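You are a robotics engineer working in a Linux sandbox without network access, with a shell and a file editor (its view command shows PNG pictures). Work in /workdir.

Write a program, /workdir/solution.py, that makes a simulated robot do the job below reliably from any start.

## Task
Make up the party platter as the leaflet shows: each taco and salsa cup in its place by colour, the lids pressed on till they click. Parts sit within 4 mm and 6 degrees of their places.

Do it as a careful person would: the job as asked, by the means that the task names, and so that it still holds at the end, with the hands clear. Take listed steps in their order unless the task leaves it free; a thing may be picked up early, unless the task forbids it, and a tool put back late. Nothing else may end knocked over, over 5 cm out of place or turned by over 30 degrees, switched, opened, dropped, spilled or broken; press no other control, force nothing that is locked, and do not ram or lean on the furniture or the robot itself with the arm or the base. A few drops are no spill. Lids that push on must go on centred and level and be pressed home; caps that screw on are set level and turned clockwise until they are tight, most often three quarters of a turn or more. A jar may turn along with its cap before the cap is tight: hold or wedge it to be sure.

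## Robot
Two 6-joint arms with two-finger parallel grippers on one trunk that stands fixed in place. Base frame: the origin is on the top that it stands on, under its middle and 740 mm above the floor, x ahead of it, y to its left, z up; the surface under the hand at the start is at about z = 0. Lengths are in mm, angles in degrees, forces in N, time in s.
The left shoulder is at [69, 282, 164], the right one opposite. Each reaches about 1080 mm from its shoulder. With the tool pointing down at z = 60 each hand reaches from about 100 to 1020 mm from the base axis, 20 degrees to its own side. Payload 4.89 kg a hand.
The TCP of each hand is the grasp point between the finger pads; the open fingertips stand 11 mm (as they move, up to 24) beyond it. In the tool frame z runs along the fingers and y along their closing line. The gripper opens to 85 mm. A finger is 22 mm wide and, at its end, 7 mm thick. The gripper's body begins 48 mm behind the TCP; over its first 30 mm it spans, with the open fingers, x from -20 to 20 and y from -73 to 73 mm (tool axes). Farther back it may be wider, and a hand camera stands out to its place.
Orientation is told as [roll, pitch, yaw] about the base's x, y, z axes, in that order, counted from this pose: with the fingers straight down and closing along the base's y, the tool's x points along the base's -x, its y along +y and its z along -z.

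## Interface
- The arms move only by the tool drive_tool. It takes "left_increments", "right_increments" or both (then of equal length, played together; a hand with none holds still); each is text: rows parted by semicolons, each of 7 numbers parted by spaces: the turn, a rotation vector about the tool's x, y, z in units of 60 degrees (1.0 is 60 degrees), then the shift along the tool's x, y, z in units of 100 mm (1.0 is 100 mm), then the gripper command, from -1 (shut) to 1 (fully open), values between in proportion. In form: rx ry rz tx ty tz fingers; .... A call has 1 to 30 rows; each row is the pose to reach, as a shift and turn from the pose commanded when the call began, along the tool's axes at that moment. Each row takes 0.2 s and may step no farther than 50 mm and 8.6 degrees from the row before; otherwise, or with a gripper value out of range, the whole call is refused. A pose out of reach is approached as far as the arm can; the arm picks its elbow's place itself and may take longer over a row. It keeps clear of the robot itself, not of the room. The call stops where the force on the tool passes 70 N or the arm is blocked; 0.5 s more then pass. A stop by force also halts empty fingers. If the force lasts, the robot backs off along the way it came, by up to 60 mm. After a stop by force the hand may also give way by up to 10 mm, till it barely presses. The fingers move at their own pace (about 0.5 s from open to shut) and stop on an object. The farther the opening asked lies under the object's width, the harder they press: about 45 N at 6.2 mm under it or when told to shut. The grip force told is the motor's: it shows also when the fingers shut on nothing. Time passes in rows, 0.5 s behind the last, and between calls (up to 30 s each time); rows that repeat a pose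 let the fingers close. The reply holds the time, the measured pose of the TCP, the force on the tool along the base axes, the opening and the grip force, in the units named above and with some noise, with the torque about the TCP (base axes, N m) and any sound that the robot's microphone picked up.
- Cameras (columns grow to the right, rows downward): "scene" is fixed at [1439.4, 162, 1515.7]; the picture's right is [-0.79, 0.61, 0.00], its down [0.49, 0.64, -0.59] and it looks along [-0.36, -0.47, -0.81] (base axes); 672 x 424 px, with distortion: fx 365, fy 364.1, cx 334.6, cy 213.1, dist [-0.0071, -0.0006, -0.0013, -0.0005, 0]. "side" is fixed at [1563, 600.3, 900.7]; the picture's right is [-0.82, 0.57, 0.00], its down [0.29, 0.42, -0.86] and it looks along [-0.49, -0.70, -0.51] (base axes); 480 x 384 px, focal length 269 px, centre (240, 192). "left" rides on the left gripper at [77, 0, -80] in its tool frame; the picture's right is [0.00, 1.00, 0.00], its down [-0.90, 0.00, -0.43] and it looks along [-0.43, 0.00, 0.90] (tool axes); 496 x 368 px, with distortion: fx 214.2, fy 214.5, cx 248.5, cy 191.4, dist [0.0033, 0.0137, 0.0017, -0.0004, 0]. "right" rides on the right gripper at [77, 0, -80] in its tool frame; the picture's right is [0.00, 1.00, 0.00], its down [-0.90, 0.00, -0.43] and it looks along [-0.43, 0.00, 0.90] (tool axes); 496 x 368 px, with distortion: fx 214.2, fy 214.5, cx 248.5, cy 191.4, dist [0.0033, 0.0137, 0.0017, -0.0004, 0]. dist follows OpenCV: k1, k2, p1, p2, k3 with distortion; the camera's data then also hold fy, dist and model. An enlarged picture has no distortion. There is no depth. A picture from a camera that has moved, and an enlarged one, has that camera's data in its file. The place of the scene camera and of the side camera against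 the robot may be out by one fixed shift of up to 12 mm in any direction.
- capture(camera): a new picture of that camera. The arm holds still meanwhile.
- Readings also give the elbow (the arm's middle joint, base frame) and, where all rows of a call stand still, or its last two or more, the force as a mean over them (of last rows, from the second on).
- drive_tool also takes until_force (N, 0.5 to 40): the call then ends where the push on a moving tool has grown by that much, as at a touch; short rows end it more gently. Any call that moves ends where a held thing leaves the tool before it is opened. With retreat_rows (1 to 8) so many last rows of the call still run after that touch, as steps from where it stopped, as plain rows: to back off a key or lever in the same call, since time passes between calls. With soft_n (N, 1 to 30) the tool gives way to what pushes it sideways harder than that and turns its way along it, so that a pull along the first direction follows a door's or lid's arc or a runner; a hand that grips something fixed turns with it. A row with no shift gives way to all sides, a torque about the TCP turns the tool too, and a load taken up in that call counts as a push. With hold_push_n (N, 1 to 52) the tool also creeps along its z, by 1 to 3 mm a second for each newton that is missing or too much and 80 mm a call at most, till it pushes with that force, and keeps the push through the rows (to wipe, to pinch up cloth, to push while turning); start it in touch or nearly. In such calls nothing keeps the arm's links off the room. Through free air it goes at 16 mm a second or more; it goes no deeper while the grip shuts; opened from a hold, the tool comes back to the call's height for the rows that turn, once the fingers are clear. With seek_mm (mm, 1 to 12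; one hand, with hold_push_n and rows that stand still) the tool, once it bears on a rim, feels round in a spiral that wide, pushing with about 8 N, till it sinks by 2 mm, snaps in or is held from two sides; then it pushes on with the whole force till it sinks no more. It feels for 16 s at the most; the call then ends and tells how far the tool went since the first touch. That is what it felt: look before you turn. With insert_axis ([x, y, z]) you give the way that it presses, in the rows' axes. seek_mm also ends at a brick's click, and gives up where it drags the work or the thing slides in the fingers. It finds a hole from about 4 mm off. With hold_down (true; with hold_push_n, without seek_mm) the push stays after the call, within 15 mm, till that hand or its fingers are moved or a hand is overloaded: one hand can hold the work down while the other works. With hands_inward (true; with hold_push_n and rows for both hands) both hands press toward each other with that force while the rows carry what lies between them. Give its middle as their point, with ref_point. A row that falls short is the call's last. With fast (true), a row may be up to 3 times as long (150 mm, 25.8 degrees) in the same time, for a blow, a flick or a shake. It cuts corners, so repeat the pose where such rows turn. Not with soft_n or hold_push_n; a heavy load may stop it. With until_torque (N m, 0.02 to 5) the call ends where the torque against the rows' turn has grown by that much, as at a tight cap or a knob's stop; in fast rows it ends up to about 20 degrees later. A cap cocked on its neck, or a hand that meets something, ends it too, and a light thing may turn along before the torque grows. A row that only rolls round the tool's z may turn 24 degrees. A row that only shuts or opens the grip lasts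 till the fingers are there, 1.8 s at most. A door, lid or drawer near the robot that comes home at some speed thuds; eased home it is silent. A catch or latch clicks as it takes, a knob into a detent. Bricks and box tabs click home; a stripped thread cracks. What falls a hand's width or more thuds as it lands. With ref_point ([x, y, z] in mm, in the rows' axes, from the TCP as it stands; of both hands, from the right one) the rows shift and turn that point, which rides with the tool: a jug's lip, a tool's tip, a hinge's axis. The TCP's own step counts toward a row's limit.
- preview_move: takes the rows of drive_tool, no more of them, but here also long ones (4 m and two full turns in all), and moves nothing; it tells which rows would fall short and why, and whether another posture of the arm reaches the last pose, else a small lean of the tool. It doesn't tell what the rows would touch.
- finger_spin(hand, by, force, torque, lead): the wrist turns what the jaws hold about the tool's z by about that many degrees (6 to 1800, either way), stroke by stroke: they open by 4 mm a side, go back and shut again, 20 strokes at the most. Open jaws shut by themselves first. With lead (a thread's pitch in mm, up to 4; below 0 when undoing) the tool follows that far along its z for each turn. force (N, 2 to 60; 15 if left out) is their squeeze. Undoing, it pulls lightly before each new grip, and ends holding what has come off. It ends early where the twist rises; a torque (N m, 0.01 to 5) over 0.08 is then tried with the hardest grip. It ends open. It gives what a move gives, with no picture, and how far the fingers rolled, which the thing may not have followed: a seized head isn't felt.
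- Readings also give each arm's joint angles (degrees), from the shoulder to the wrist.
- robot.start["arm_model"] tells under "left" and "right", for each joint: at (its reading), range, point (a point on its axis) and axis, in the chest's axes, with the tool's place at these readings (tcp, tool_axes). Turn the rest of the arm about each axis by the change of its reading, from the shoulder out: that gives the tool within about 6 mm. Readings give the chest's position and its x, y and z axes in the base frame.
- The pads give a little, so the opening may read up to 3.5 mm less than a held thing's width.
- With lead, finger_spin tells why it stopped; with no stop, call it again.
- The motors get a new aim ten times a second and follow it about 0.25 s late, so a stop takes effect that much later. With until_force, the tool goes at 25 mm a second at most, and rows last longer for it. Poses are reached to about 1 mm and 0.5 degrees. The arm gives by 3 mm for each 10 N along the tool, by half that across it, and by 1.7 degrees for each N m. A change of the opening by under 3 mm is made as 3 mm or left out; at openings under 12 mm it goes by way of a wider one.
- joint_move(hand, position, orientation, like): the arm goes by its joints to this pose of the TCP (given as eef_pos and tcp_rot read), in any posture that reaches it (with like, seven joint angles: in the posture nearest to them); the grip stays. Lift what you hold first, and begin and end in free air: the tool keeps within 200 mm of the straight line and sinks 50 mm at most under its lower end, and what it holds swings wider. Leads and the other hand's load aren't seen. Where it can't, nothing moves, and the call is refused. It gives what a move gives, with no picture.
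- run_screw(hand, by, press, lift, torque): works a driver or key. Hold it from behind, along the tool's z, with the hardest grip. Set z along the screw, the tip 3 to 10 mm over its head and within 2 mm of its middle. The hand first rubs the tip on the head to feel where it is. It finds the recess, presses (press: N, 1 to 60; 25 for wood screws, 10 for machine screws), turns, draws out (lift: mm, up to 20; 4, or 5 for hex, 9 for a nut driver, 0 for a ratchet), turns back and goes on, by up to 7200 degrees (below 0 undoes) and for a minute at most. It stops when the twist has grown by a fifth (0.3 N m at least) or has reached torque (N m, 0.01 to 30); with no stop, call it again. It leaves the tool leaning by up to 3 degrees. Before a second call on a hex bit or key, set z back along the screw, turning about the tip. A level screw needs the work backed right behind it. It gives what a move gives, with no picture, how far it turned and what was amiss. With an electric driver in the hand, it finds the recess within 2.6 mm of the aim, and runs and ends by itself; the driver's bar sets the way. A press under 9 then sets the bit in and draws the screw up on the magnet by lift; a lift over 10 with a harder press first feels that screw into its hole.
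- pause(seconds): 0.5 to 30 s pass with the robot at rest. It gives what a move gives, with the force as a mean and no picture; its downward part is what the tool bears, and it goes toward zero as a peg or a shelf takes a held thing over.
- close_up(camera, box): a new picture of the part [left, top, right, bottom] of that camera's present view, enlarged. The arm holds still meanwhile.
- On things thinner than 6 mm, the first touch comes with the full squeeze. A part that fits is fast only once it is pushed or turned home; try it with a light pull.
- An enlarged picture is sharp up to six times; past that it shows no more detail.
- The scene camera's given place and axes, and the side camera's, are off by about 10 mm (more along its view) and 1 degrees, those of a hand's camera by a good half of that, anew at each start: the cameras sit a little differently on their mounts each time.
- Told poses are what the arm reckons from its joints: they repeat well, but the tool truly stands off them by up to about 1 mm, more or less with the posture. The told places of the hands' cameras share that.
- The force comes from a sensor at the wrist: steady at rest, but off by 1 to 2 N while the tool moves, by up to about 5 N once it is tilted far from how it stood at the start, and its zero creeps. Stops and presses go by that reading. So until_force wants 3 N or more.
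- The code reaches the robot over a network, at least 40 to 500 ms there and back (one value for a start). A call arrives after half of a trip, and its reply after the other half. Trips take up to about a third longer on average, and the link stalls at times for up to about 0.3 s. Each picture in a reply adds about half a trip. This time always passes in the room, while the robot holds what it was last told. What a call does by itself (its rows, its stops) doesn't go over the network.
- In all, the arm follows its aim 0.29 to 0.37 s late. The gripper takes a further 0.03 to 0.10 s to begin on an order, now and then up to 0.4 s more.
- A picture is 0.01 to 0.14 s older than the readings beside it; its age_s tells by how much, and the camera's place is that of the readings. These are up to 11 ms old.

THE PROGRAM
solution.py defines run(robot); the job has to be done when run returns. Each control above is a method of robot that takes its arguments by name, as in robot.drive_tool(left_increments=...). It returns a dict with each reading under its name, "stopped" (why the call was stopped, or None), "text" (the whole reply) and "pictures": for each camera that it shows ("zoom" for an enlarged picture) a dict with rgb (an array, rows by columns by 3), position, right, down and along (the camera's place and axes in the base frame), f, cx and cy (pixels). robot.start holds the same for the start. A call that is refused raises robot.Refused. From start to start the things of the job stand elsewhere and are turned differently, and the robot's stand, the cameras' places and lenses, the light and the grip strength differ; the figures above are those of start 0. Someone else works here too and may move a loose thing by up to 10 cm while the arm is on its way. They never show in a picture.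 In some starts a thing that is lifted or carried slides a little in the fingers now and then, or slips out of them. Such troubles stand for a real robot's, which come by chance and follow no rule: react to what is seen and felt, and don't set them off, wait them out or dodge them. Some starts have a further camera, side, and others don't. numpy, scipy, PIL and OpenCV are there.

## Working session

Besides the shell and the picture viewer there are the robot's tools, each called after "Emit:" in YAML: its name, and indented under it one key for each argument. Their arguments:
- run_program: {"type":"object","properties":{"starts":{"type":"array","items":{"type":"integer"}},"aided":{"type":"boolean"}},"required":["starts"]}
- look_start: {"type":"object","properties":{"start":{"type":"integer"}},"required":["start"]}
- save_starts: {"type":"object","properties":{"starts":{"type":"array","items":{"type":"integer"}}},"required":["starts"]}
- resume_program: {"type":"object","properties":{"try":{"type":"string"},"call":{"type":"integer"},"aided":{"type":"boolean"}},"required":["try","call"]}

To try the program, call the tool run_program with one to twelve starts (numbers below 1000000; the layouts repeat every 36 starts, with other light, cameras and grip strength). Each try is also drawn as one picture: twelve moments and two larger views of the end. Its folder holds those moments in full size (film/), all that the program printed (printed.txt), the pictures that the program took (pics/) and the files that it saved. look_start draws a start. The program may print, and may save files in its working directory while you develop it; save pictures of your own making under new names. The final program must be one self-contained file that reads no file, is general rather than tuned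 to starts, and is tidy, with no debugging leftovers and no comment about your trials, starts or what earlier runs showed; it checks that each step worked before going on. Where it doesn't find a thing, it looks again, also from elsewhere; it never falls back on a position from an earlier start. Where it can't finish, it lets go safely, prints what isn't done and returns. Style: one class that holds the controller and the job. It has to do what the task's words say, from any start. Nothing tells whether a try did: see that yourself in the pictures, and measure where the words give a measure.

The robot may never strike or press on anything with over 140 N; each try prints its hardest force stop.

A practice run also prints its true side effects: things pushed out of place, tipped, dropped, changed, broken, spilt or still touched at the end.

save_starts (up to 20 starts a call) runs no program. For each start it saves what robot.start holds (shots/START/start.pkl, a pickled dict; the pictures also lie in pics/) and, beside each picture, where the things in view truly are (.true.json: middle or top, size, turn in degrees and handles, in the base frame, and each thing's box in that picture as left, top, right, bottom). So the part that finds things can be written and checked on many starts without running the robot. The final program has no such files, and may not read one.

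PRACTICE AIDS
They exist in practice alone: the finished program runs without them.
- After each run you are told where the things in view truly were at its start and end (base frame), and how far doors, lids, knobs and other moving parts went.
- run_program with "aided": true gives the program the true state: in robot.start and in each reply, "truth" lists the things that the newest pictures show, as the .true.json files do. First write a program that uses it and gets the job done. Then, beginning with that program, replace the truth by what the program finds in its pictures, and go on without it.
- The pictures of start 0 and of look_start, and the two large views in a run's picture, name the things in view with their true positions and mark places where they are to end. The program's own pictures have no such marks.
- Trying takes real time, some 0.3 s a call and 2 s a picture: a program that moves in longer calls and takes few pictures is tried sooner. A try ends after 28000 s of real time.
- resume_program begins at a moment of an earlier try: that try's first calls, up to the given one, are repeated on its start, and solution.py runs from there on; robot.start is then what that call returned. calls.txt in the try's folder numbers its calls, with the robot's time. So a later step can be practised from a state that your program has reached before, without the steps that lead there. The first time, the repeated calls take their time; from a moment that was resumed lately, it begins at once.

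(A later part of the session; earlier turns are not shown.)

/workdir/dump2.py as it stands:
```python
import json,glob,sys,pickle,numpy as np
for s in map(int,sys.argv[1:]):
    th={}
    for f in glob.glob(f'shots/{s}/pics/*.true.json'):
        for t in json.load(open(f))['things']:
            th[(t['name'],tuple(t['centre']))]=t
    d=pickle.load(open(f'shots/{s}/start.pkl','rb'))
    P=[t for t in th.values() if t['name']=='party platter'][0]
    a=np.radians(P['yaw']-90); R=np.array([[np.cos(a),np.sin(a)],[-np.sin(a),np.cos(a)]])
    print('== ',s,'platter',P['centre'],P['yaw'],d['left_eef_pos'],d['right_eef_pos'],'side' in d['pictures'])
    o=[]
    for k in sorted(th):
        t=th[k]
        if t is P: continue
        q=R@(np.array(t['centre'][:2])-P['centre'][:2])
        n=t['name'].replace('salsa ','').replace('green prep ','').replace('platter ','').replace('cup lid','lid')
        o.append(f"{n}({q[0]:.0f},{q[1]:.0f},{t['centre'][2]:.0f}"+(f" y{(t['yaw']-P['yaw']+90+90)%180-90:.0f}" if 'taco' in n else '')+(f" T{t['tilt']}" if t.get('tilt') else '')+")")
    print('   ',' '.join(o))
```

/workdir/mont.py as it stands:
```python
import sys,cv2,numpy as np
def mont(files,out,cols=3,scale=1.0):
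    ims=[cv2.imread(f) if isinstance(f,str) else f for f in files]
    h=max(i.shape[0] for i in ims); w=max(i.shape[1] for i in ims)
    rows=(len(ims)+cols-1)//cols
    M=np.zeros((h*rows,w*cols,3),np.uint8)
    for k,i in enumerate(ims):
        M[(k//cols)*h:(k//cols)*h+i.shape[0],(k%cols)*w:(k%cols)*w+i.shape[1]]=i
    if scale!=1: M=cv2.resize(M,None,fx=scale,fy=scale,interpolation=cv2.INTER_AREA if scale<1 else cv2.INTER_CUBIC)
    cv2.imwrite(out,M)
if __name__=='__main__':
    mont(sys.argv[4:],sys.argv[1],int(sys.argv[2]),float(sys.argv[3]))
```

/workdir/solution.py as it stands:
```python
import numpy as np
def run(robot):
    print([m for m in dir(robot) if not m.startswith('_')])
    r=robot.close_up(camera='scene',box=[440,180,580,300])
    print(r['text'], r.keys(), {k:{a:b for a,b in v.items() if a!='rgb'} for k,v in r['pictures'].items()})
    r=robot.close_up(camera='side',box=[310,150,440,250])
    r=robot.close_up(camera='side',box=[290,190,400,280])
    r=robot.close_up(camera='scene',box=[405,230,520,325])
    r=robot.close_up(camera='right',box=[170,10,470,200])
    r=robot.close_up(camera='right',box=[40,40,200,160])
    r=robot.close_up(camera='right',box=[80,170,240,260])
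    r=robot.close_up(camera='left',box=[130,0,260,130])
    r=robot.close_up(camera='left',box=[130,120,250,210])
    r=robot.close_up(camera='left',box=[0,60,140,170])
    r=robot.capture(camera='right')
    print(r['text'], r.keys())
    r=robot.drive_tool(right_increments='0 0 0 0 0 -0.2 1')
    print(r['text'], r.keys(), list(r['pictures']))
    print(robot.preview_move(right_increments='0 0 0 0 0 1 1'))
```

View /workdir/v/a.png

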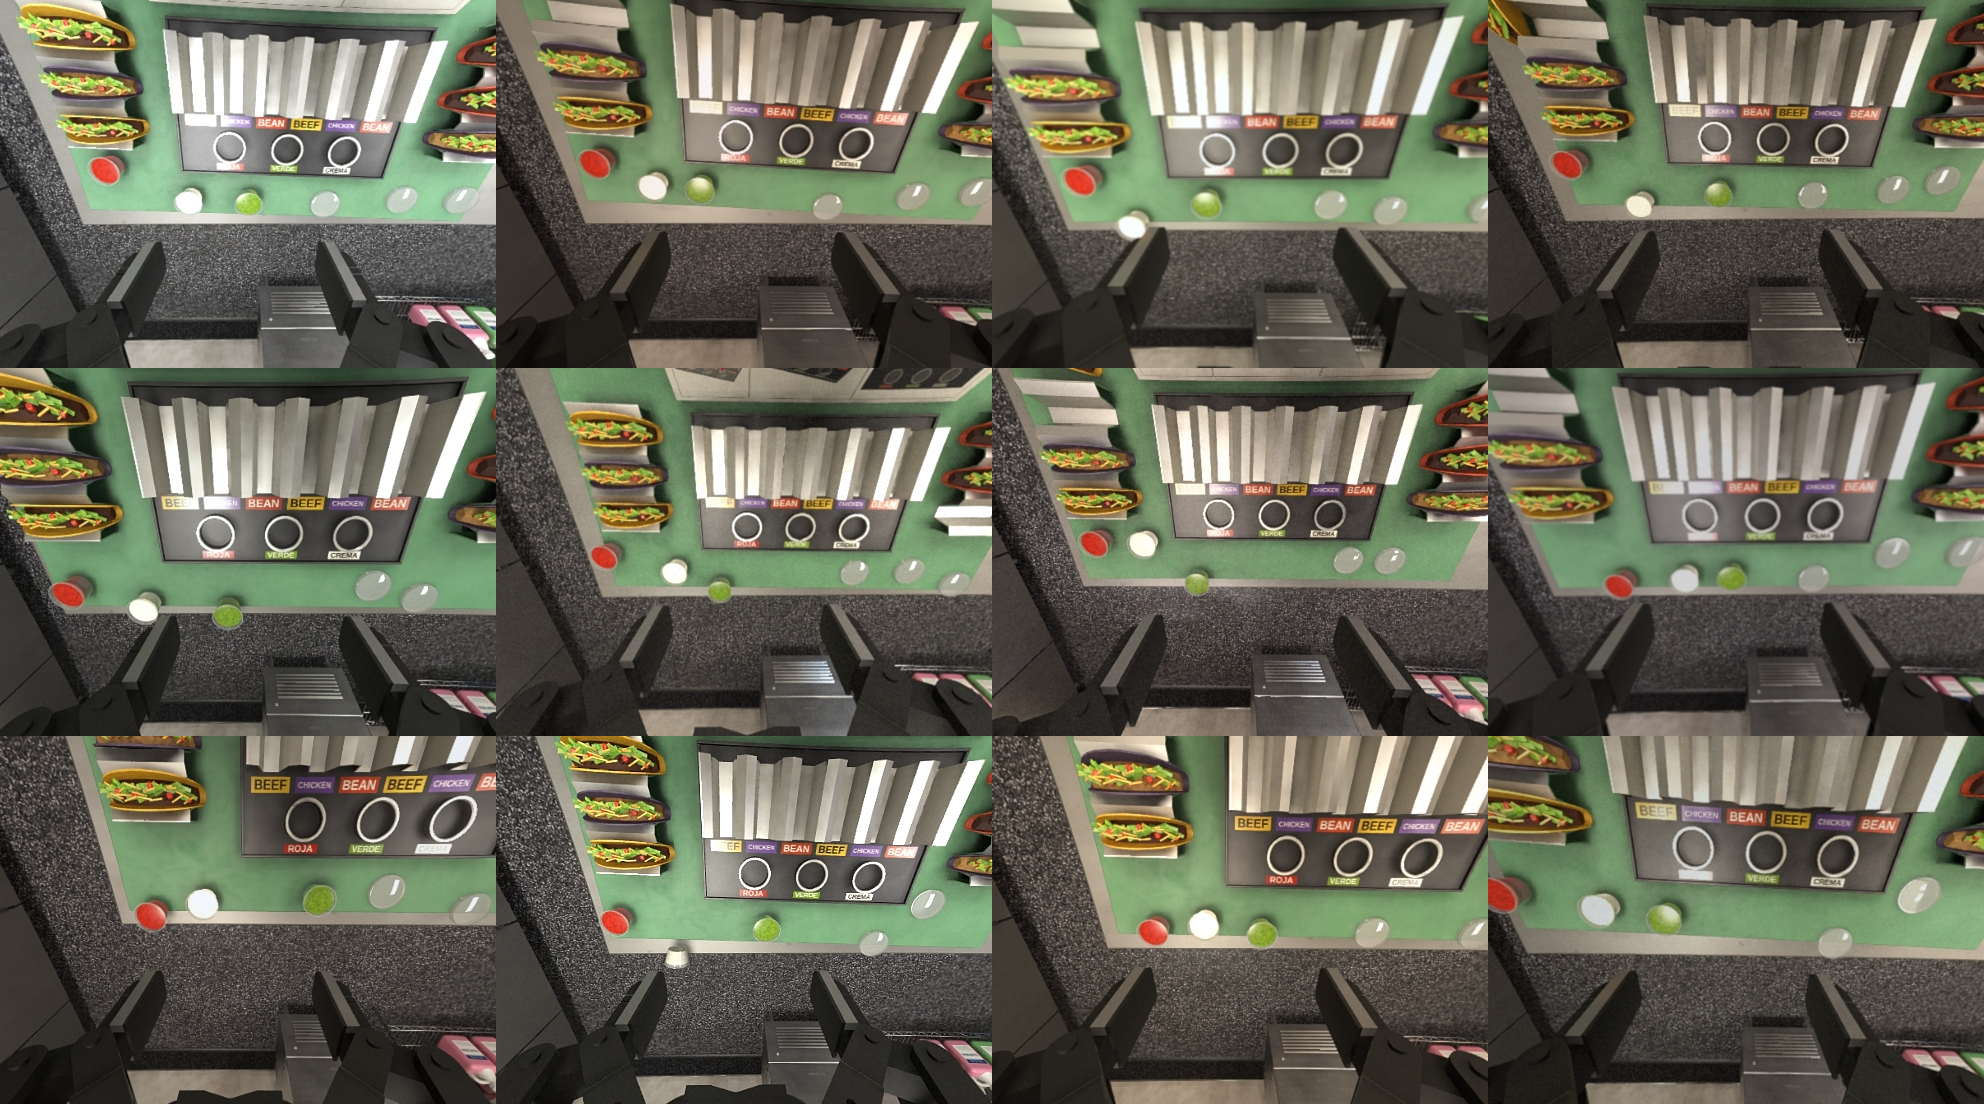

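View /workdir/v/b.png

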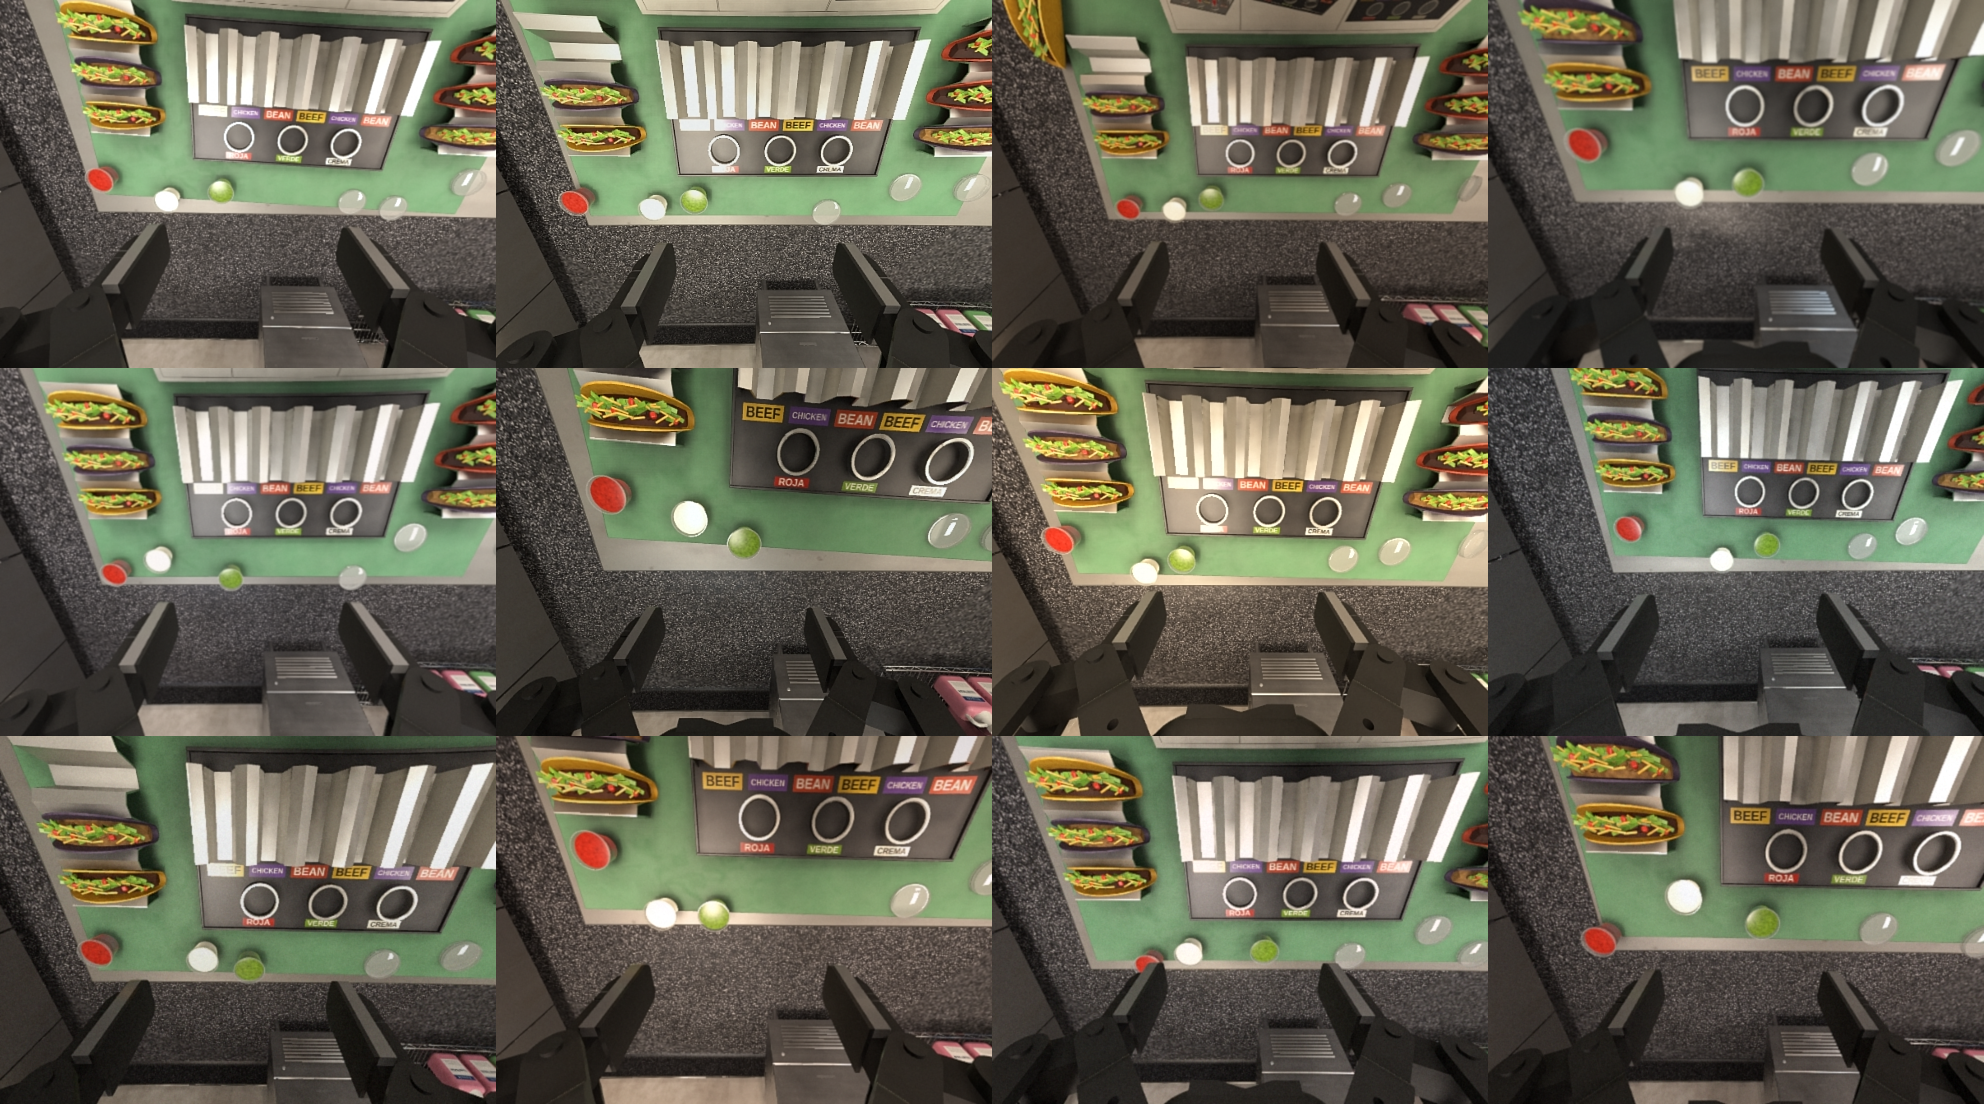

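View /workdir/runs/004_start0/film.png

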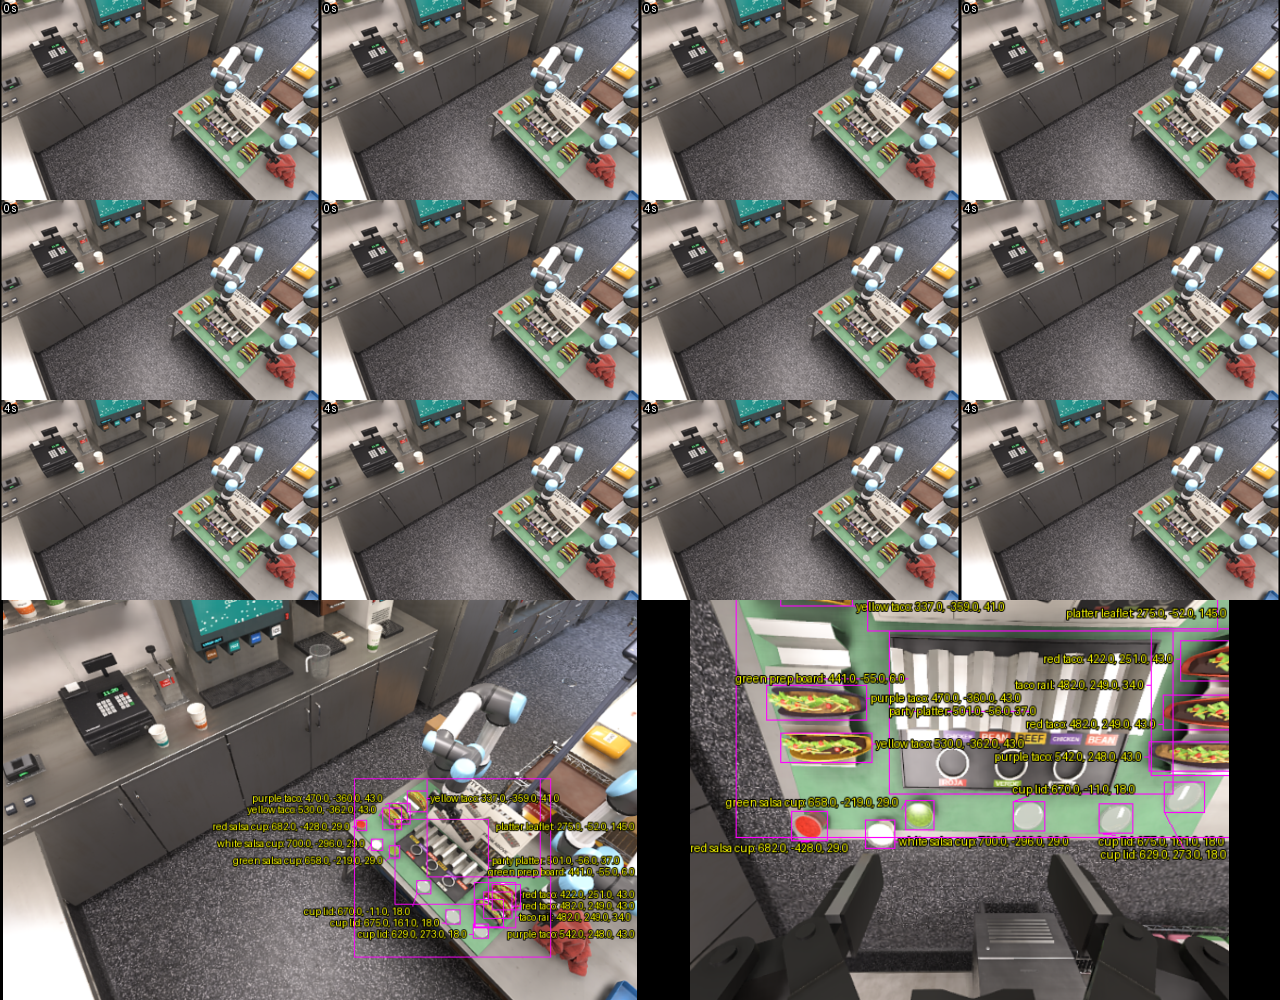

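```bash
cd /workdir
cat > xlib.py <<'E'
import numpy as np, json, pickle
from scipy.spatial.transform import Rotation as Rot
R0=np.diag([-1.,1.,-1.])
def rpy(r=0,p=0,y=0): return Rot.from_euler('xyz',[r,p,y],degrees=True).as_matrix()@R0
class X:
    def __init__(s,robot):
        s.r=robot; s.last=robot.start; s.g={'left':1.,'right':1.}; s.truth=robot.start.get('truth'); s.shots=[]
        s.cmd={h:s.pose(h) for h in s.g}
        for h in s.g: s.g[h]=min(1,s.last[h+'_grip_width']/42.5-1)
    def pose(s,h): return np.array(s.last[h+'_eef_pos'],float),rpy(*s.last[h+'_tcp_rot'])
    def rows(s,h,ways,step=40,astep=8):
        p0,R0_=s.cmd[h]; p,R=p0,R0_; out=[]
        for w in ways:
            q=np.array(w[0],float) if w[0] is not None else p; Q=w[1] if w[1] is not None else R
            if len(w)>2 and w[2] is not None: s.g[h]=w[2]/42.5-1
            st=w[3] if len(w)>3 else step
            rv=Rot.from_matrix(R.T@Q).as_rotvec()
            n=max(1,int(np.ceil(max(np.linalg.norm(q-p)/st,np.degrees(np.linalg.norm(rv))/astep))))
            for i in range(1,n+1):
                out.append((p+(q-p)*i/n,R@Rot.from_rotvec(rv*i/n).as_matrix(),s.g[h]))
            p,R=q,Q
        return out
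    def go(s,h,ways,step=40,**kw):
        rows=s.rows(h,ways,step)
        while rows:
            part,rows=rows[:30],rows[30:]
            p0,Q0=s.cmd[h]
            t=';'.join(' '.join('%.5f'%v for v in [*(Rot.from_matrix(Q0.T@R).as_rotvec(degrees=True)/60),*(Q0.T@(p-p0)/100),np.clip(g,-1,1)]) for p,R,g in part)
            r=s.r.drive_tool(**{h+'_increments':t},**kw); s.last=r
            if r.get('truth'): s.truth=r['truth']
            s.cmd[h]=part[-1][:2]
            if r['stopped'] or 'hold_push_n' in kw:
                s.cmd[h]=s.pose(h); break
        return r
    def say(s,h,tag=''):
        r=s.last
        std=('stopped','text','t','truth','pictures','chest position','chest axes')
        ex={k:v for k,v in r.items() if k not in std and not k.startswith(('left','right'))}
        print(tag,'t',r['t'],'p',r[h+'_eef_pos'],'err',np.round(np.array(r[h+'_eef_pos'])-s.cmd[h][0],1),'rot',r[h+'_tcp_rot'],'F',r[h+'_ft_force'],'w',r[h+'_grip_width'],'gf',r[h+'_gripper_force'],'stop',r['stopped'],ex or '')
    def shot(s,cam,tag='',box=None):
        r=s.r.capture(camera=cam) if box is None else s.r.close_up(camera=cam,box=[int(v) for v in box])
        pic=list(r['pictures'].values())[0]
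        if r.get('truth'): s.truth=r['truth']
        s.shots.append(dict(tag=tag,cam=cam,pic=pic,pose={h:s.pose(h) for h in s.g},truth=r.get('truth'),w={h:s.last[h+'_grip_width'] for h in s.g}))
        return pic
    def zoom_at(s,cam,P,half,tag='',pic=None):
        c=pic or s.r.start['pictures'][cam]
        d=np.array(P)-c['position']; z=d@c['along']; u=c['cx']+c['f']*(d@c['right'])/z; v=c['cy']+c['f']*(d@c['down'])/z
        H,W=c['rgb'].shape[:2]; hw=max(half*c['f']/z,W/12); hh=hw*H/W
        u=np.clip(u,hw,W-hw); v=np.clip(v,hh,H-hh)
        return s.shot(cam,tag,[u-hw,v-hh,u+hw,v+hh])
    def save(s): pickle.dump(s.shots,open('shots.pkl','wb'))
    def find(s,name): return [t for t in s.truth if name in t['name']]
E
cat > e1.py <<'E'
def run(robot):
    x=X(robot)
    P=np.array(x.find('party platter')[0]['centre']); P[2]=0
    h='right'
    x.go('left',[([550,450,300],rpy())])
    # leaflet
    x.go(h,[(P+[20,0,360],rpy(0,0,-90)),(P+[-20,0,230],rpy(0,-20,-170))]); x.say(h)
    pic=x.shot(h,'leaf')
    for b in ([60,20,250,160],[230,20,420,160],[60,130,250,270],[230,130,420,270]): x.shot(h,'leafz',b)
    x.go(h,[(P+[20,0,260],rpy(0,0,-90))]); x.say(h); x.shot(h,'p')
    for d,R in [([0,0,200],rpy()),([40,0,130],rpy()),([60,-90,120],rpy()),([60,90,120],rpy()),([0,-120,130],rpy()),([0,120,130],rpy()),([30,0,200],rpy(0,25,0)),([-20,0,160],rpy(0,25,0)),([60,0,160],rpy(0,0,60)),([60,0,160],rpy(0,0,-60)),([-30,-305,150],rpy()),([-30,-305,150],rpy(0,0,-80))]:
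        x.go(h,[(P+d,R)]); x.say(h); x.shot(h,'p')
    x.save()
E
cat xlib.py e1.py > solution.py
```

```text
(no output)
```

Emit:
run_program:
  starts: [1]
  aided: true

```text
start 1: the program ran to its end; ended at 38 s after 33 calls; force stops 0; side effects: none; picture: runs/005_start1/film.png
truly, at the start (base frame, mm): party platter middle [498.0, -53.0, 37.0], turned 88.0 degrees; yellow taco middle [401.0, -355.0, 43.0], turned 178.0 degrees; purple taco middle [544.0, 250.0, 43.0], turned 178.0 degrees; red taco middle [424.0, 255.0, 43.0], turned 178.0 degrees; yellow taco middle [521.0, -359.0, 43.0], turned 178.0 degrees; purple taco middle [461.0, -357.0, 43.0], turned 178.0 degrees; red taco middle [484.0, 252.0, 43.0], turned 178.0 degrees; red salsa cup middle [597.0, -375.0, 29.0], turned -16.0 degrees; green salsa cup middle [664.0, -123.0, 29.0], turned 58.0 degrees; white salsa cup middle [662.0, -237.0, 29.0], turned 26.0 degrees; cup lid middle [677.0, 33.0, 18.0], turned 144.0 degrees; cup lid middle [667.0, 185.0, 18.0], turned 88.0 degrees; cup lid middle [667.0, 302.0, 18.0], turned 149.0 degrees; taco rail middle [484.0, 252.0, 34.0], turned 178.0 degrees; green prep board middle [438.0, -51.0, 6.0], turned 88.0 degrees; platter leaflet middle [271.0, -45.0, 145.0], turned 88.0 degrees
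truly, at the end (base frame, mm): party platter middle [498.0, -53.0, 37.0], turned 88.0 degrees; yellow taco middle [401.0, -355.0, 43.0], turned 178.0 degrees; purple taco middle [544.0, 250.0, 43.0], turned 178.0 degrees; red taco middle [424.0, 255.0, 43.0], turned 178.0 degrees; yellow taco middle [521.0, -359.0, 43.0], turned 178.0 degrees; purple taco middle [461.0, -357.0, 43.0], turned 178.0 degrees; red taco middle [484.0, 252.0, 43.0], turned 178.0 degrees; red salsa cup middle [597.0, -375.0, 29.0], turned -16.0 degrees; green salsa cup middle [664.0, -123.0, 29.0], turned 58.0 degrees; white salsa cup middle [662.0, -237.0, 29.0], turned 26.0 degrees; cup lid middle [677.0, 33.0, 18.0], turned 144.0 degrees; cup lid middle [667.0, 185.0, 18.0], turned 88.0 degrees; cup lid middle [667.0, 302.0, 18.0], turned 149.0 degrees; taco rail middle [461.0, -357.0, 34.0], turned 178.0 degrees; loose red shirt middle [378.0, 497.0, 44.0], its own corners (two of the hem, then the upper outer ends) [[473.0, 507.0, 5.0], [368.0, 478.0, 2.0], [458.0, 627.0, 12.0], [448.0, 438.0, 1.0]], the middle of its top edge [267.0, 530.0, 5.0], 12% lying open; taco rail middle [484.0, 252.0, 34.0], turned 178.0 degrees
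 t 6.8 p [487.8, -54.6, 261.9] err [ 9.8 -1.6 31.9] rot [-2.8, -15.4, -149.3] F [0.4, 0.3, 0.2] w 85.1 gf 0.1 stop None 
 t 10.5 p [524.8, -43.9, 294.7] err [ 6.8  9.1 34.7] rot [4.0, 3.7, -70.1] F [-0.5, -0.4, 0.5] w 85.1 gf 0.0 stop None 
 t 13.8 p [508.5, -45.4, 233.4] err [10.5  7.6 33.4] rot [3.9, -4.0, 19.6] F [-0.1, 0.9, 0.7] w 85.1 gf 0.1 stop None 
 t 15.3 p [548.8, -25.8, 165.7] err [10.8 27.2 35.7] rot [3.9, -3.9, 19.5] F [0.0, -0.4, -0.1] w 85.1 gf 0.0 stop None 
 t 16.8 p [598.7, -103.1, 151.8] err [40.7 39.9 31.8] rot [4.1, -3.9, 19.5] F [-0.2, 0.3, 0.1] w 85.1 gf 0.0 stop None 
 t 18.6 p [536.9, 66.7, 163.9] err [-21.1  29.7  43.9] rot [3.8, -4.0, 19.5] F [-0.2, 0.0, 0.1] w 85.1 gf 0.1 stop None 
 t 20.7 p [551.5, -152.4, 155.5] err [53.5 20.6 25.5] rot [4.1, -4.1, 19.5] F [0.7, 0.7, 0.3] w 85.1 gf 0.1 stop None 
 t 22.8 p [469.9, 73.4, 171.7] err [-28.1   6.4  41.7] rot [3.7, -3.9, 19.5] F [0.2, -0.3, -0.2] w 85.1 gf 0.0 stop None 
 t 24.5 p [536.5, -35.1, 234.9] err [ 8.5 17.9 34.9] rot [4.4, 20.8, 21.4] F [-0.6, 0.4, -1.1] w 85.1 gf 0.1 stop None 
 t 25.8 p [491.4, -48.8, 192.3] err [13.4  4.2 32.3] rot [4.3, 20.9, 21.4] F [-0.1, 0.8, 0.0] w 85.1 gf 0.1 stop None 
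 t 28.5 p [566.6, -22.1, 198.1] err [ 8.6 30.9 38.1] rot [-1.6, -5.4, 80.1] F [-0.1, 0.3, -0.1] w 85.1 gf 0.0 stop None 
 t 32.3 p [566.8, -21.6, 197.6] err [ 8.8 31.4 37.6] rot [5.5, 1.2, -40.1] F [0.4, 0.1, 0.3] w 85.1 gf 0.1 stop None 
 t 35.0 p [586.3, -337.5, 161.0] err [118.3  20.5  11. ] rot [3.7, -3.9, 19.6] F [0.0, 0.6, -0.4] w 85.1 gf 0.0 stop None 
 t 38.1 p [586.2, -337.1, 161.1] err [118.2  20.9  11.1] rot [4.7, 3.3, -60.1] F [-0.1, 0.1, 0.1] w 85.1 gf 0.1 stop None
```

```bash
cd /workdir; P=runs/005_start1/pics; ls $P runs/005_start1| grep -v json | tr '\n' ' '; python3 mont.py v/a.png 2 1.5 $P/00{2,3,4,5}_zoom.png
```

```text
runs/005_start1: calls.txt film film.png pics printed.txt shots.pkl solution.py  runs/005_start1/pics: 000_left.png 000_right.png 000_scene.png 000_side.png 004_right.png 005_zoom.png 006_zoom.png 007_zoom.png 008_zoom.png 010_right.png 013_right.png 015_right.png 017_right.png 019_right.png 022_right.png 024_right.png 026_right.png 029_right.png 031_right.png 034_right.png 036_right.png 039_right.png [ WARN:0@0.010] global loadsave.cpp:275 findDecoder imread_('runs/005_start1/pics/002_zoom.png'): can't open/read file: check file path/integrity
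[ WARN:0@0.010] global loadsave.cpp:275 findDecoder imread_('runs/005_start1/pics/003_zoom.png'): can't open/read file: check file path/integrity
[ WARN:0@0.010] global loadsave.cpp:275 findDecoder imread_('runs/005_start1/pics/004_zoom.png'): can't open/read file: check file path/integrity
Traceback (most recent call last):
  File "/workdir/mont.py", line 12, in <module>
    mont(sys.argv[4:],sys.argv[1],int(sys.argv[2]),float(sys.argv[3]))
    ~~~~^^^^^^^^^^^^^^^^^^^^^^^^^^^^^^^^^^^^^^^^^^^^^^^^^^^^^^^^^^^^^^
  File "/workdir/mont.py", line 4, in mont
    h=max(i.shape[0] for i in ims); w=max(i.shape[1] for i in ims)
  File "/workdir/mont.py", line 4, in <genexpr>
    h=max(i.shape[0] for i in ims); w=max(i.shape[1] for i in ims)
          ^^^^^^^
AttributeError: 'NoneType' object has no attribute 'shape'
```

View /workdir/v/a.png

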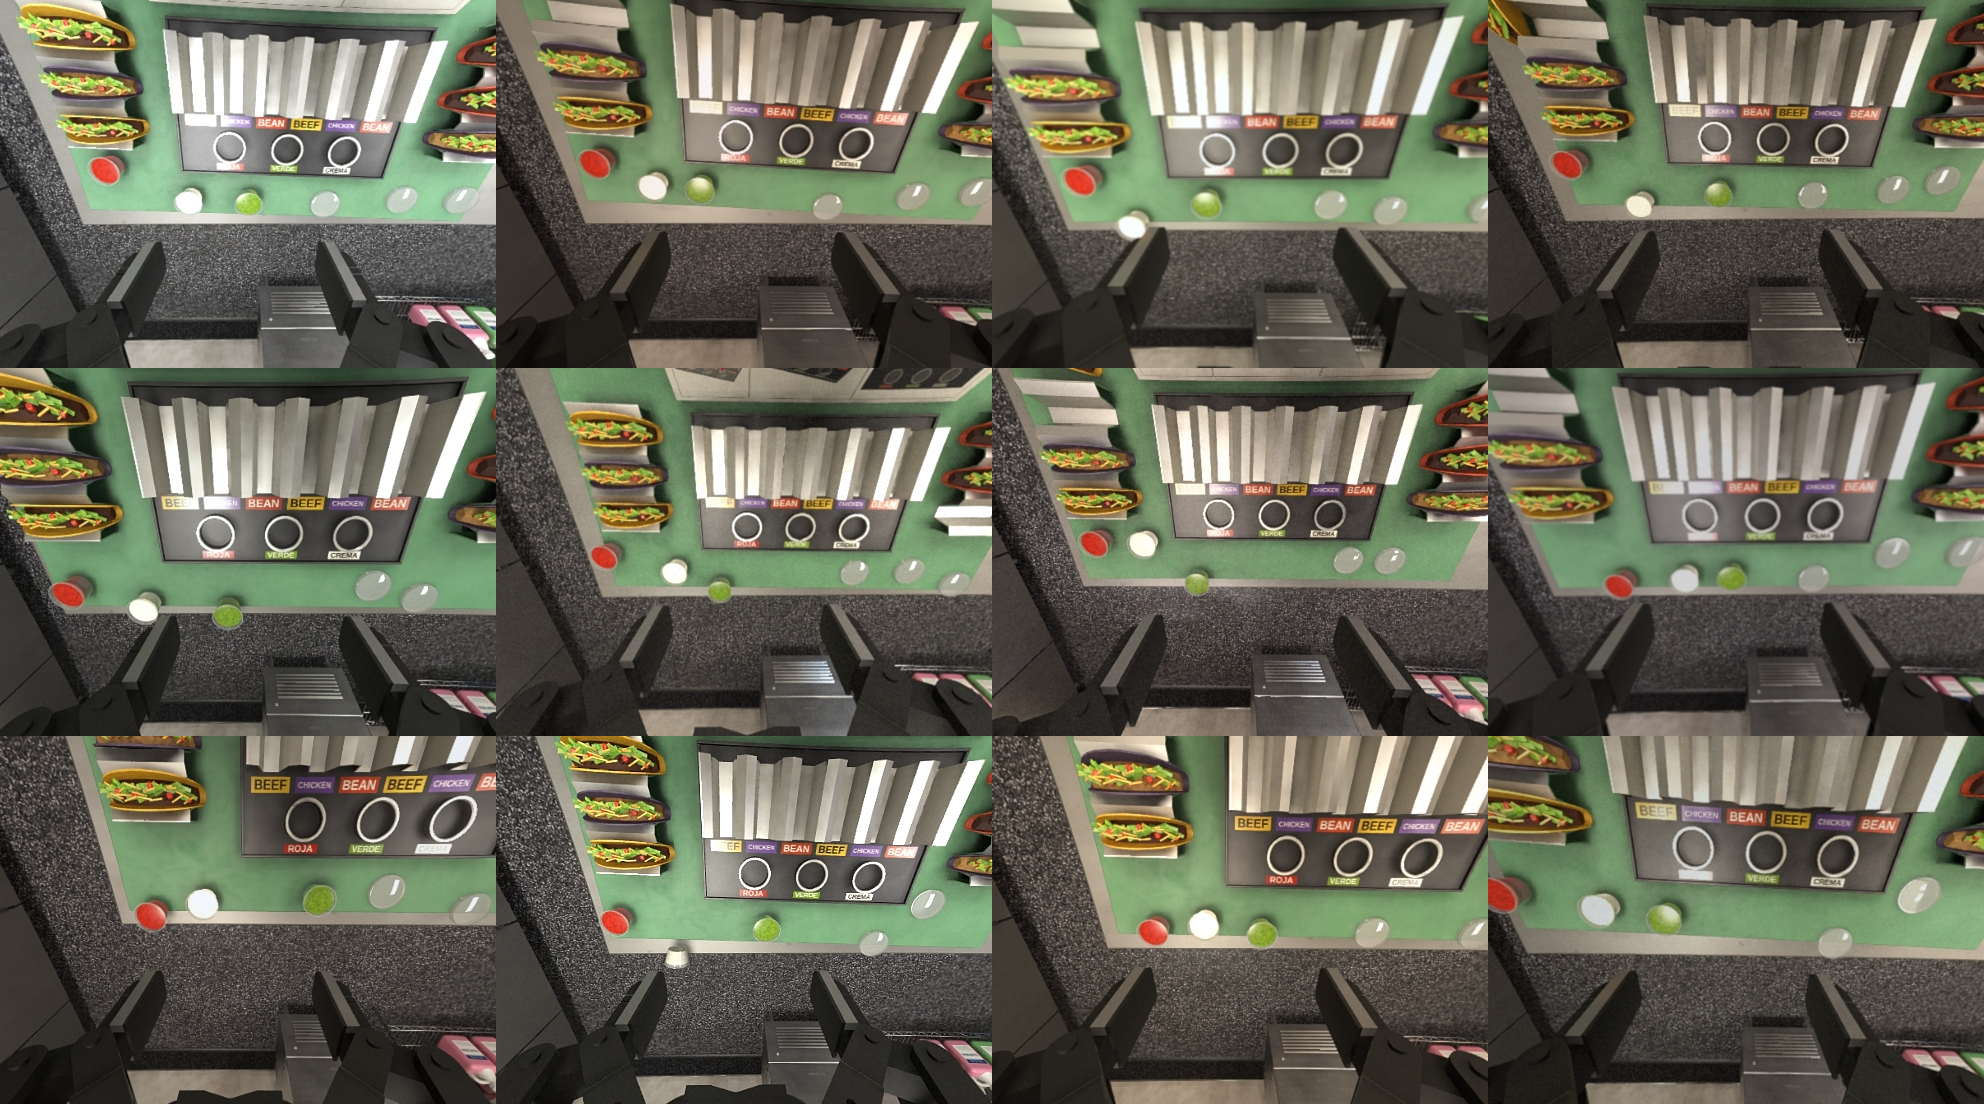

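```bash
cd /workdir; P=runs/005_start1/pics; python3 mont.py v/c.png 2 1.3 $P/00{5,6,7,8}_zoom.png
```

```text
(no output)
```

View /workdir/v/c.png

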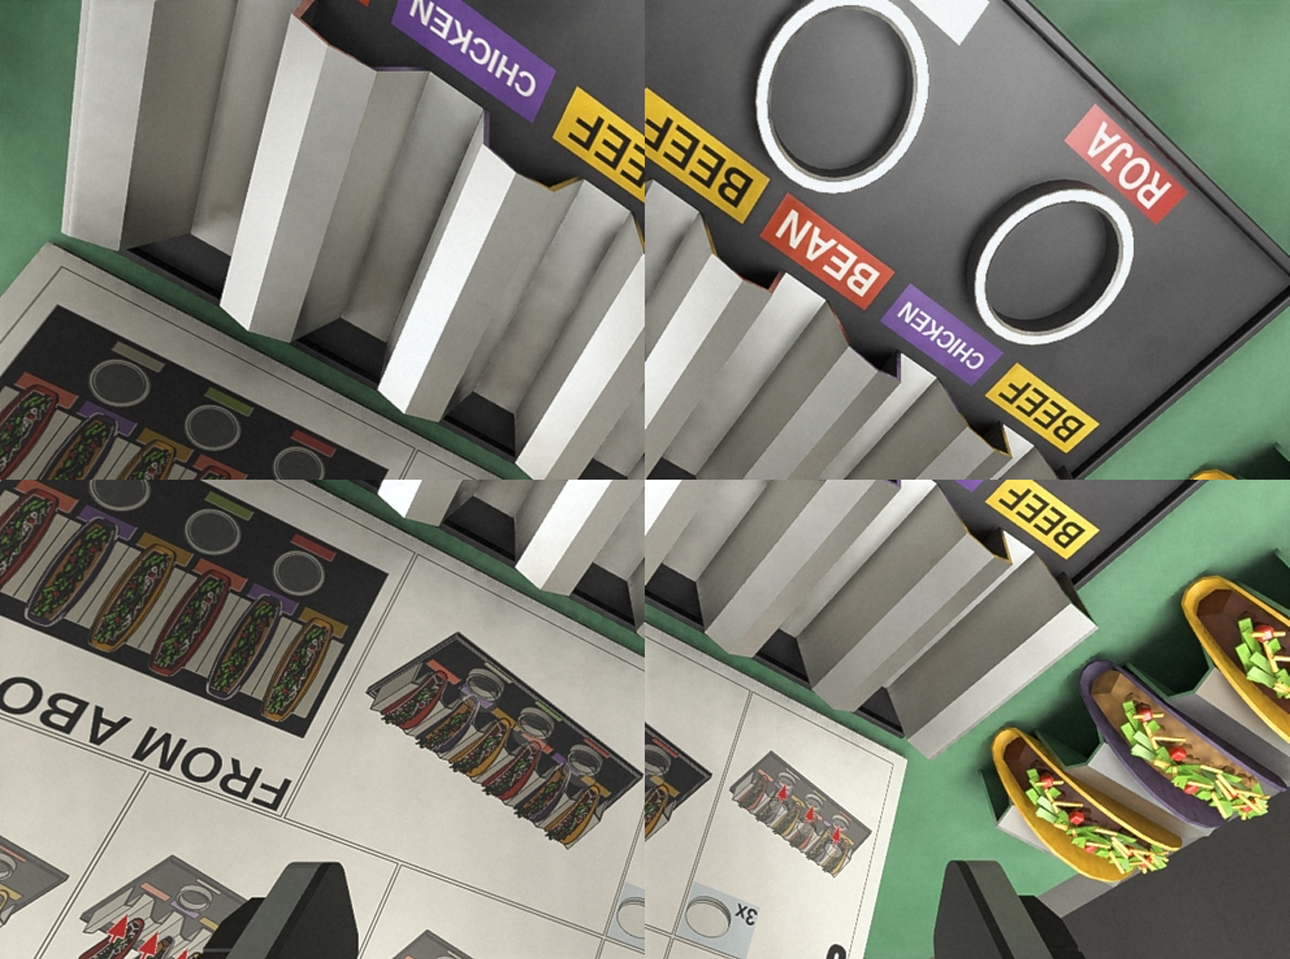

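```bash
cd /workdir; python3 - <<'E'
s=open('xlib.py').read()
s=s.replace("""            if r['stopped'] or 'hold_push_n' in kw:""","""            if np.linalg.norm(s.pose(h)[0]-s.cmd[h][0])>3 and not r['stopped'] and not kw: print('SHORT',s.cmd[h][0],r['text'][:200]); s.cmd[h]=s.pose(h)
            if r['stopped'] or 'hold_push_n' in kw:""")
open('xlib.py','w').write(s)
E
cat > e1.py <<'E'
def run(robot):
    x=X(robot)
    P=np.array(x.find('party platter')[0]['centre']); P[2]=0
    h='right'
    x.go('left',[([550,450,300],rpy())])
    x.go(h,[(P+[20,0,360],rpy(0,0,90)),(P+[-30,0,230],rpy(0,0,180)),(P+[-30,0,230],rpy(0,-25,180))]); x.say(h)
    pic=x.shot(h,'leaf')
    for Q in ([-190,140,75],[-190,0,75],[-240,-150,200],[-240,-50,200],[-240,50,200],[-240,150,200],[-190,-150,75]): x.zoom_at(h,P+Q,75,'leafz',pic)
    for d,R in [([20,0,200],rpy(0,0,170)),([20,0,200],rpy(0,0,90)),([0,0,200],rpy()),([40,0,130],rpy()),([60,-90,120],rpy()),([60,90,120],rpy()),([0,-120,130],rpy()),([0,120,130],rpy()),([30,0,200],rpy(0,25,0)),([100,0,140],rpy(0,25,0)),([60,0,160],rpy(0,0,60)),([60,0,160],rpy(0,0,-60)),([60,0,160],rpy(0,0,-120)),([-30,-305,150],rpy()),([-30,-305,150],rpy(0,0,-90)),([-30,-305,150],rpy(0,0,90)),([170,-200,120],rpy()),([170,60,120],rpy())]:
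        x.go(h,[(P+d,R)]); x.say(h); x.shot(h,'p')
    x.save()
E
cat xlib.py e1.py > solution.py
```

```text
(no output)
```

Emit:
run_program:
  starts: [25]
  aided: true

```text
start 25: the program ran to its end; ended at 69 s after 46 calls; force stops 0; side effects: none; picture: runs/006_start25/film.png
truly, at the start (base frame, mm): party platter middle [500.0, -70.0, 37.0], turned 90.0 degrees; yellow taco middle [415.0, -375.0, 43.0], turned 180.0 degrees; purple taco middle [535.0, 235.0, 43.0], turned 180.0 degrees; red taco middle [415.0, 235.0, 43.0], turned 180.0 degrees; yellow taco middle [535.0, -375.0, 43.0], turned 180.0 degrees; purple taco middle [475.0, -375.0, 43.0], turned 180.0 degrees; red taco middle [475.0, 235.0, 43.0], turned 180.0 degrees; red salsa cup middle [709.0, -400.0, 29.0], turned -36.0 degrees; green salsa cup middle [706.0, -191.0, 29.0], turned 153.0 degrees; white salsa cup middle [615.0, -358.0, 29.0], turned 88.0 degrees; cup lid middle [707.0, 18.0, 18.0], turned 70.0 degrees; cup lid middle [660.0, 175.0, 18.0], turned 90.0 degrees; cup lid middle [700.0, 278.0, 18.0], turned 62.0 degrees; taco rail middle [475.0, 235.0, 34.0], turned 180.0 degrees; green prep board middle [440.0, -70.0, 6.0], turned 90.0 degrees; loose red shirt middle [378.0, 497.0, 44.0], its own corners (two of the hem, then the upper outer ends) [[473.0, 507.0, 5.0], [368.0, 478.0, 2.0], [458.0, 627.0, 12.0], [448.0, 438.0, 1.0]], the middle of its top edge [267.0, 530.0, 5.0], 12% lying open
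truly, at the end (base frame, mm): party platter middle [500.0, -70.0, 37.0], turned 90.0 degrees; yellow taco middle [415.0, -375.0, 43.0], turned 180.0 degrees; purple taco middle [535.0, 235.0, 43.0], turned 180.0 degrees; red taco middle [415.0, 235.0, 43.0], turned 180.0 degrees; yellow taco middle [535.0, -375.0, 43.0], turned 180.0 degrees; purple taco middle [475.0, -375.0, 43.0], turned 180.0 degrees; red taco middle [475.0, 235.0, 43.0], turned 180.0 degrees; red salsa cup middle [709.0, -400.0, 29.0], turned -36.0 degrees; green salsa cup middle [706.0, -191.0, 29.0], turned 153.0 degrees; white salsa cup middle [615.0, -358.0, 29.0], turned 88.0 degrees; cup lid middle [707.0, 18.0, 18.0], turned 70.0 degrees; cup lid middle [660.0, 175.0, 18.0], turned 90.0 degrees; cup lid middle [700.0, 278.0, 18.0], turned 62.0 degrees; green prep board middle [440.0, -70.0, 6.0], turned 90.0 degrees; loose red shirt middle [378.0, 497.0, 44.0], its own corners (two of the hem, then the upper outer ends) [[473.0, 507.0, 5.0], [368.0, 478.0, 2.0], [458.0, 627.0, 12.0], [448.0, 438.0, 1.0]], the middle of its top edge [267.0, 530.0, 5.0], 12% lying open; taco rail middle [475.0, 235.0, 34.0], turned 180.0 degrees
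 t 7.9 p [469.9, -70.2, 229.8] err [-0.1 -0.2 -0.2] rot [-0.1, -24.9, -179.8] F [0.7, 0.3, -1.2] w 85.1 gf 0.2 stop None 
 t 12.8 p [519.7, -70.2, 200.3] err [-0.3 -0.2  0.3] rot [-0.1, -0.2, 170.0] F [-0.6, 0.6, 0.0] w 85.1 gf 0.0 stop None 
 t 16.3 p [519.7, -69.8, 199.8] err [-0.3  0.2 -0.2] rot [0.1, 0.1, 89.8] F [-0.2, 0.3, 0.0] w 85.1 gf 0.0 stop None 
 t 20.0 p [499.6, -69.8, 199.5] err [-0.4  0.2 -0.5] rot [-0.1, -0.1, 0.1] F [0.4, 0.1, 0.1] w 85.1 gf 0.1 stop None 
 t 21.9 p [540.3, -70.7, 129.7] err [ 0.3 -0.7 -0.3] rot [-0.1, 0.0, 0.2] F [0.0, -0.2, 0.1] w 85.1 gf 0.0 stop None 
 t 23.9 p [559.6, -160.7, 120.3] err [-0.4 -0.7  0.3] rot [0.0, 0.0, 0.2] F [-0.2, 0.5, -0.2] w 85.1 gf 0.0 stop None 
 t 26.2 p [559.7, 20.5, 119.6] err [-0.3  0.5 -0.4] rot [-0.3, 0.0, 0.2] F [-0.1, -0.1, 0.4] w 85.1 gf 0.1 stop None 
 t 28.8 p [499.6, -190.2, 129.7] err [-0.4 -0.2 -0.3] rot [0.1, -0.2, 0.2] F [0.0, 0.5, 0.2] w 85.1 gf 0.1 stop None 
 t 32.1 p [499.9, 49.3, 130.4] err [-0.1 -0.7  0.4] rot [-0.1, -0.1, 0.2] F [-0.2, 0.4, 0.3] w 85.1 gf 0.1 stop None 
 t 34.3 p [530.1, -70.7, 200.2] err [ 0.1 -0.7  0.2] rot [0.2, 24.8, 0.1] F [0.1, 0.5, -1.1] w 85.1 gf 0.0 stop None 
 t 37.0 p [599.8, -70.2, 140.5] err [-0.2 -0.2  0.5] rot [0.1, 25.0, 0.0] F [0.5, 0.4, -0.8] w 85.1 gf 0.0 stop None 
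 t 40.1 p [559.6, -70.1, 160.4] err [-0.4 -0.1  0.4] rot [-0.2, -0.1, 60.0] F [-0.2, 0.0, -0.1] w 85.1 gf 0.0 stop None 
 t 44.5 p [559.8, -70.2, 160.0] err [-0.2 -0.2  0. ] rot [0.0, -0.1, -60.0] F [-0.5, 0.3, -0.1] w 85.1 gf 0.1 stop None 
 t 47.5 p [560.3, -70.4, 159.7] err [ 0.3 -0.4 -0.3] rot [0.0, -0.1, -120.0] F [-0.3, 0.2, 0.0] w 85.1 gf 0.0 stop None 
 t 51.8 p [469.4, -375.1, 150.5] err [-0.6 -0.1  0.5] rot [0.0, 0.0, 0.3] F [0.0, 0.5, -0.2] w 85.1 gf 0.0 stop None 
 t 55.5 p [469.7, -374.8, 150.4] err [-0.3  0.2  0.4] rot [-0.3, 0.0, -89.9] F [-0.1, 0.0, 0.3] w 85.1 gf 0.1 stop None 
 t 61.3 p [469.7, -375.1, 150.0] err [-0.3 -0.1  0. ] rot [0.0, -0.1, 90.2] F [0.0, 0.6, 0.3] w 85.1 gf 0.0 stop None 
 t 65.2 p [669.9, -270.2, 119.9] err [-0.1 -0.2 -0.1] rot [0.0, 0.0, 0.1] F [-0.2, 0.0, -0.3] w 85.1 gf 0.0 stop None 
 t 68.8 p [670.4, -10.5, 120.0] err [ 0.4 -0.5  0. ] rot [-0.1, -0.1, 0.1] F [-0.3, -0.2, 0.2] w 85.1 gf 0.0 stop None
```

```bash
cd /workdir; python3 - <<'E'
import pickle,cv2
from mont import mont
S=pickle.load(open('runs/006_start25/shots.pkl','rb'))
ims=[cv2.rotate(s['pic']['rgb'][:,:,::-1].copy(),cv2.ROTATE_180) for s in S if s['tag']=='leafz']
mont([ims[i] for i in (2,3,4,5,6,1)]+[ims[0]],'v/c.png',4,1)
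cv2.imwrite('v/d.png',cv2.resize(ims[0],None,fx=2.5,fy=2.5,interpolation=cv2.INTER_CUBIC))
E
```

```text
(no output)
```

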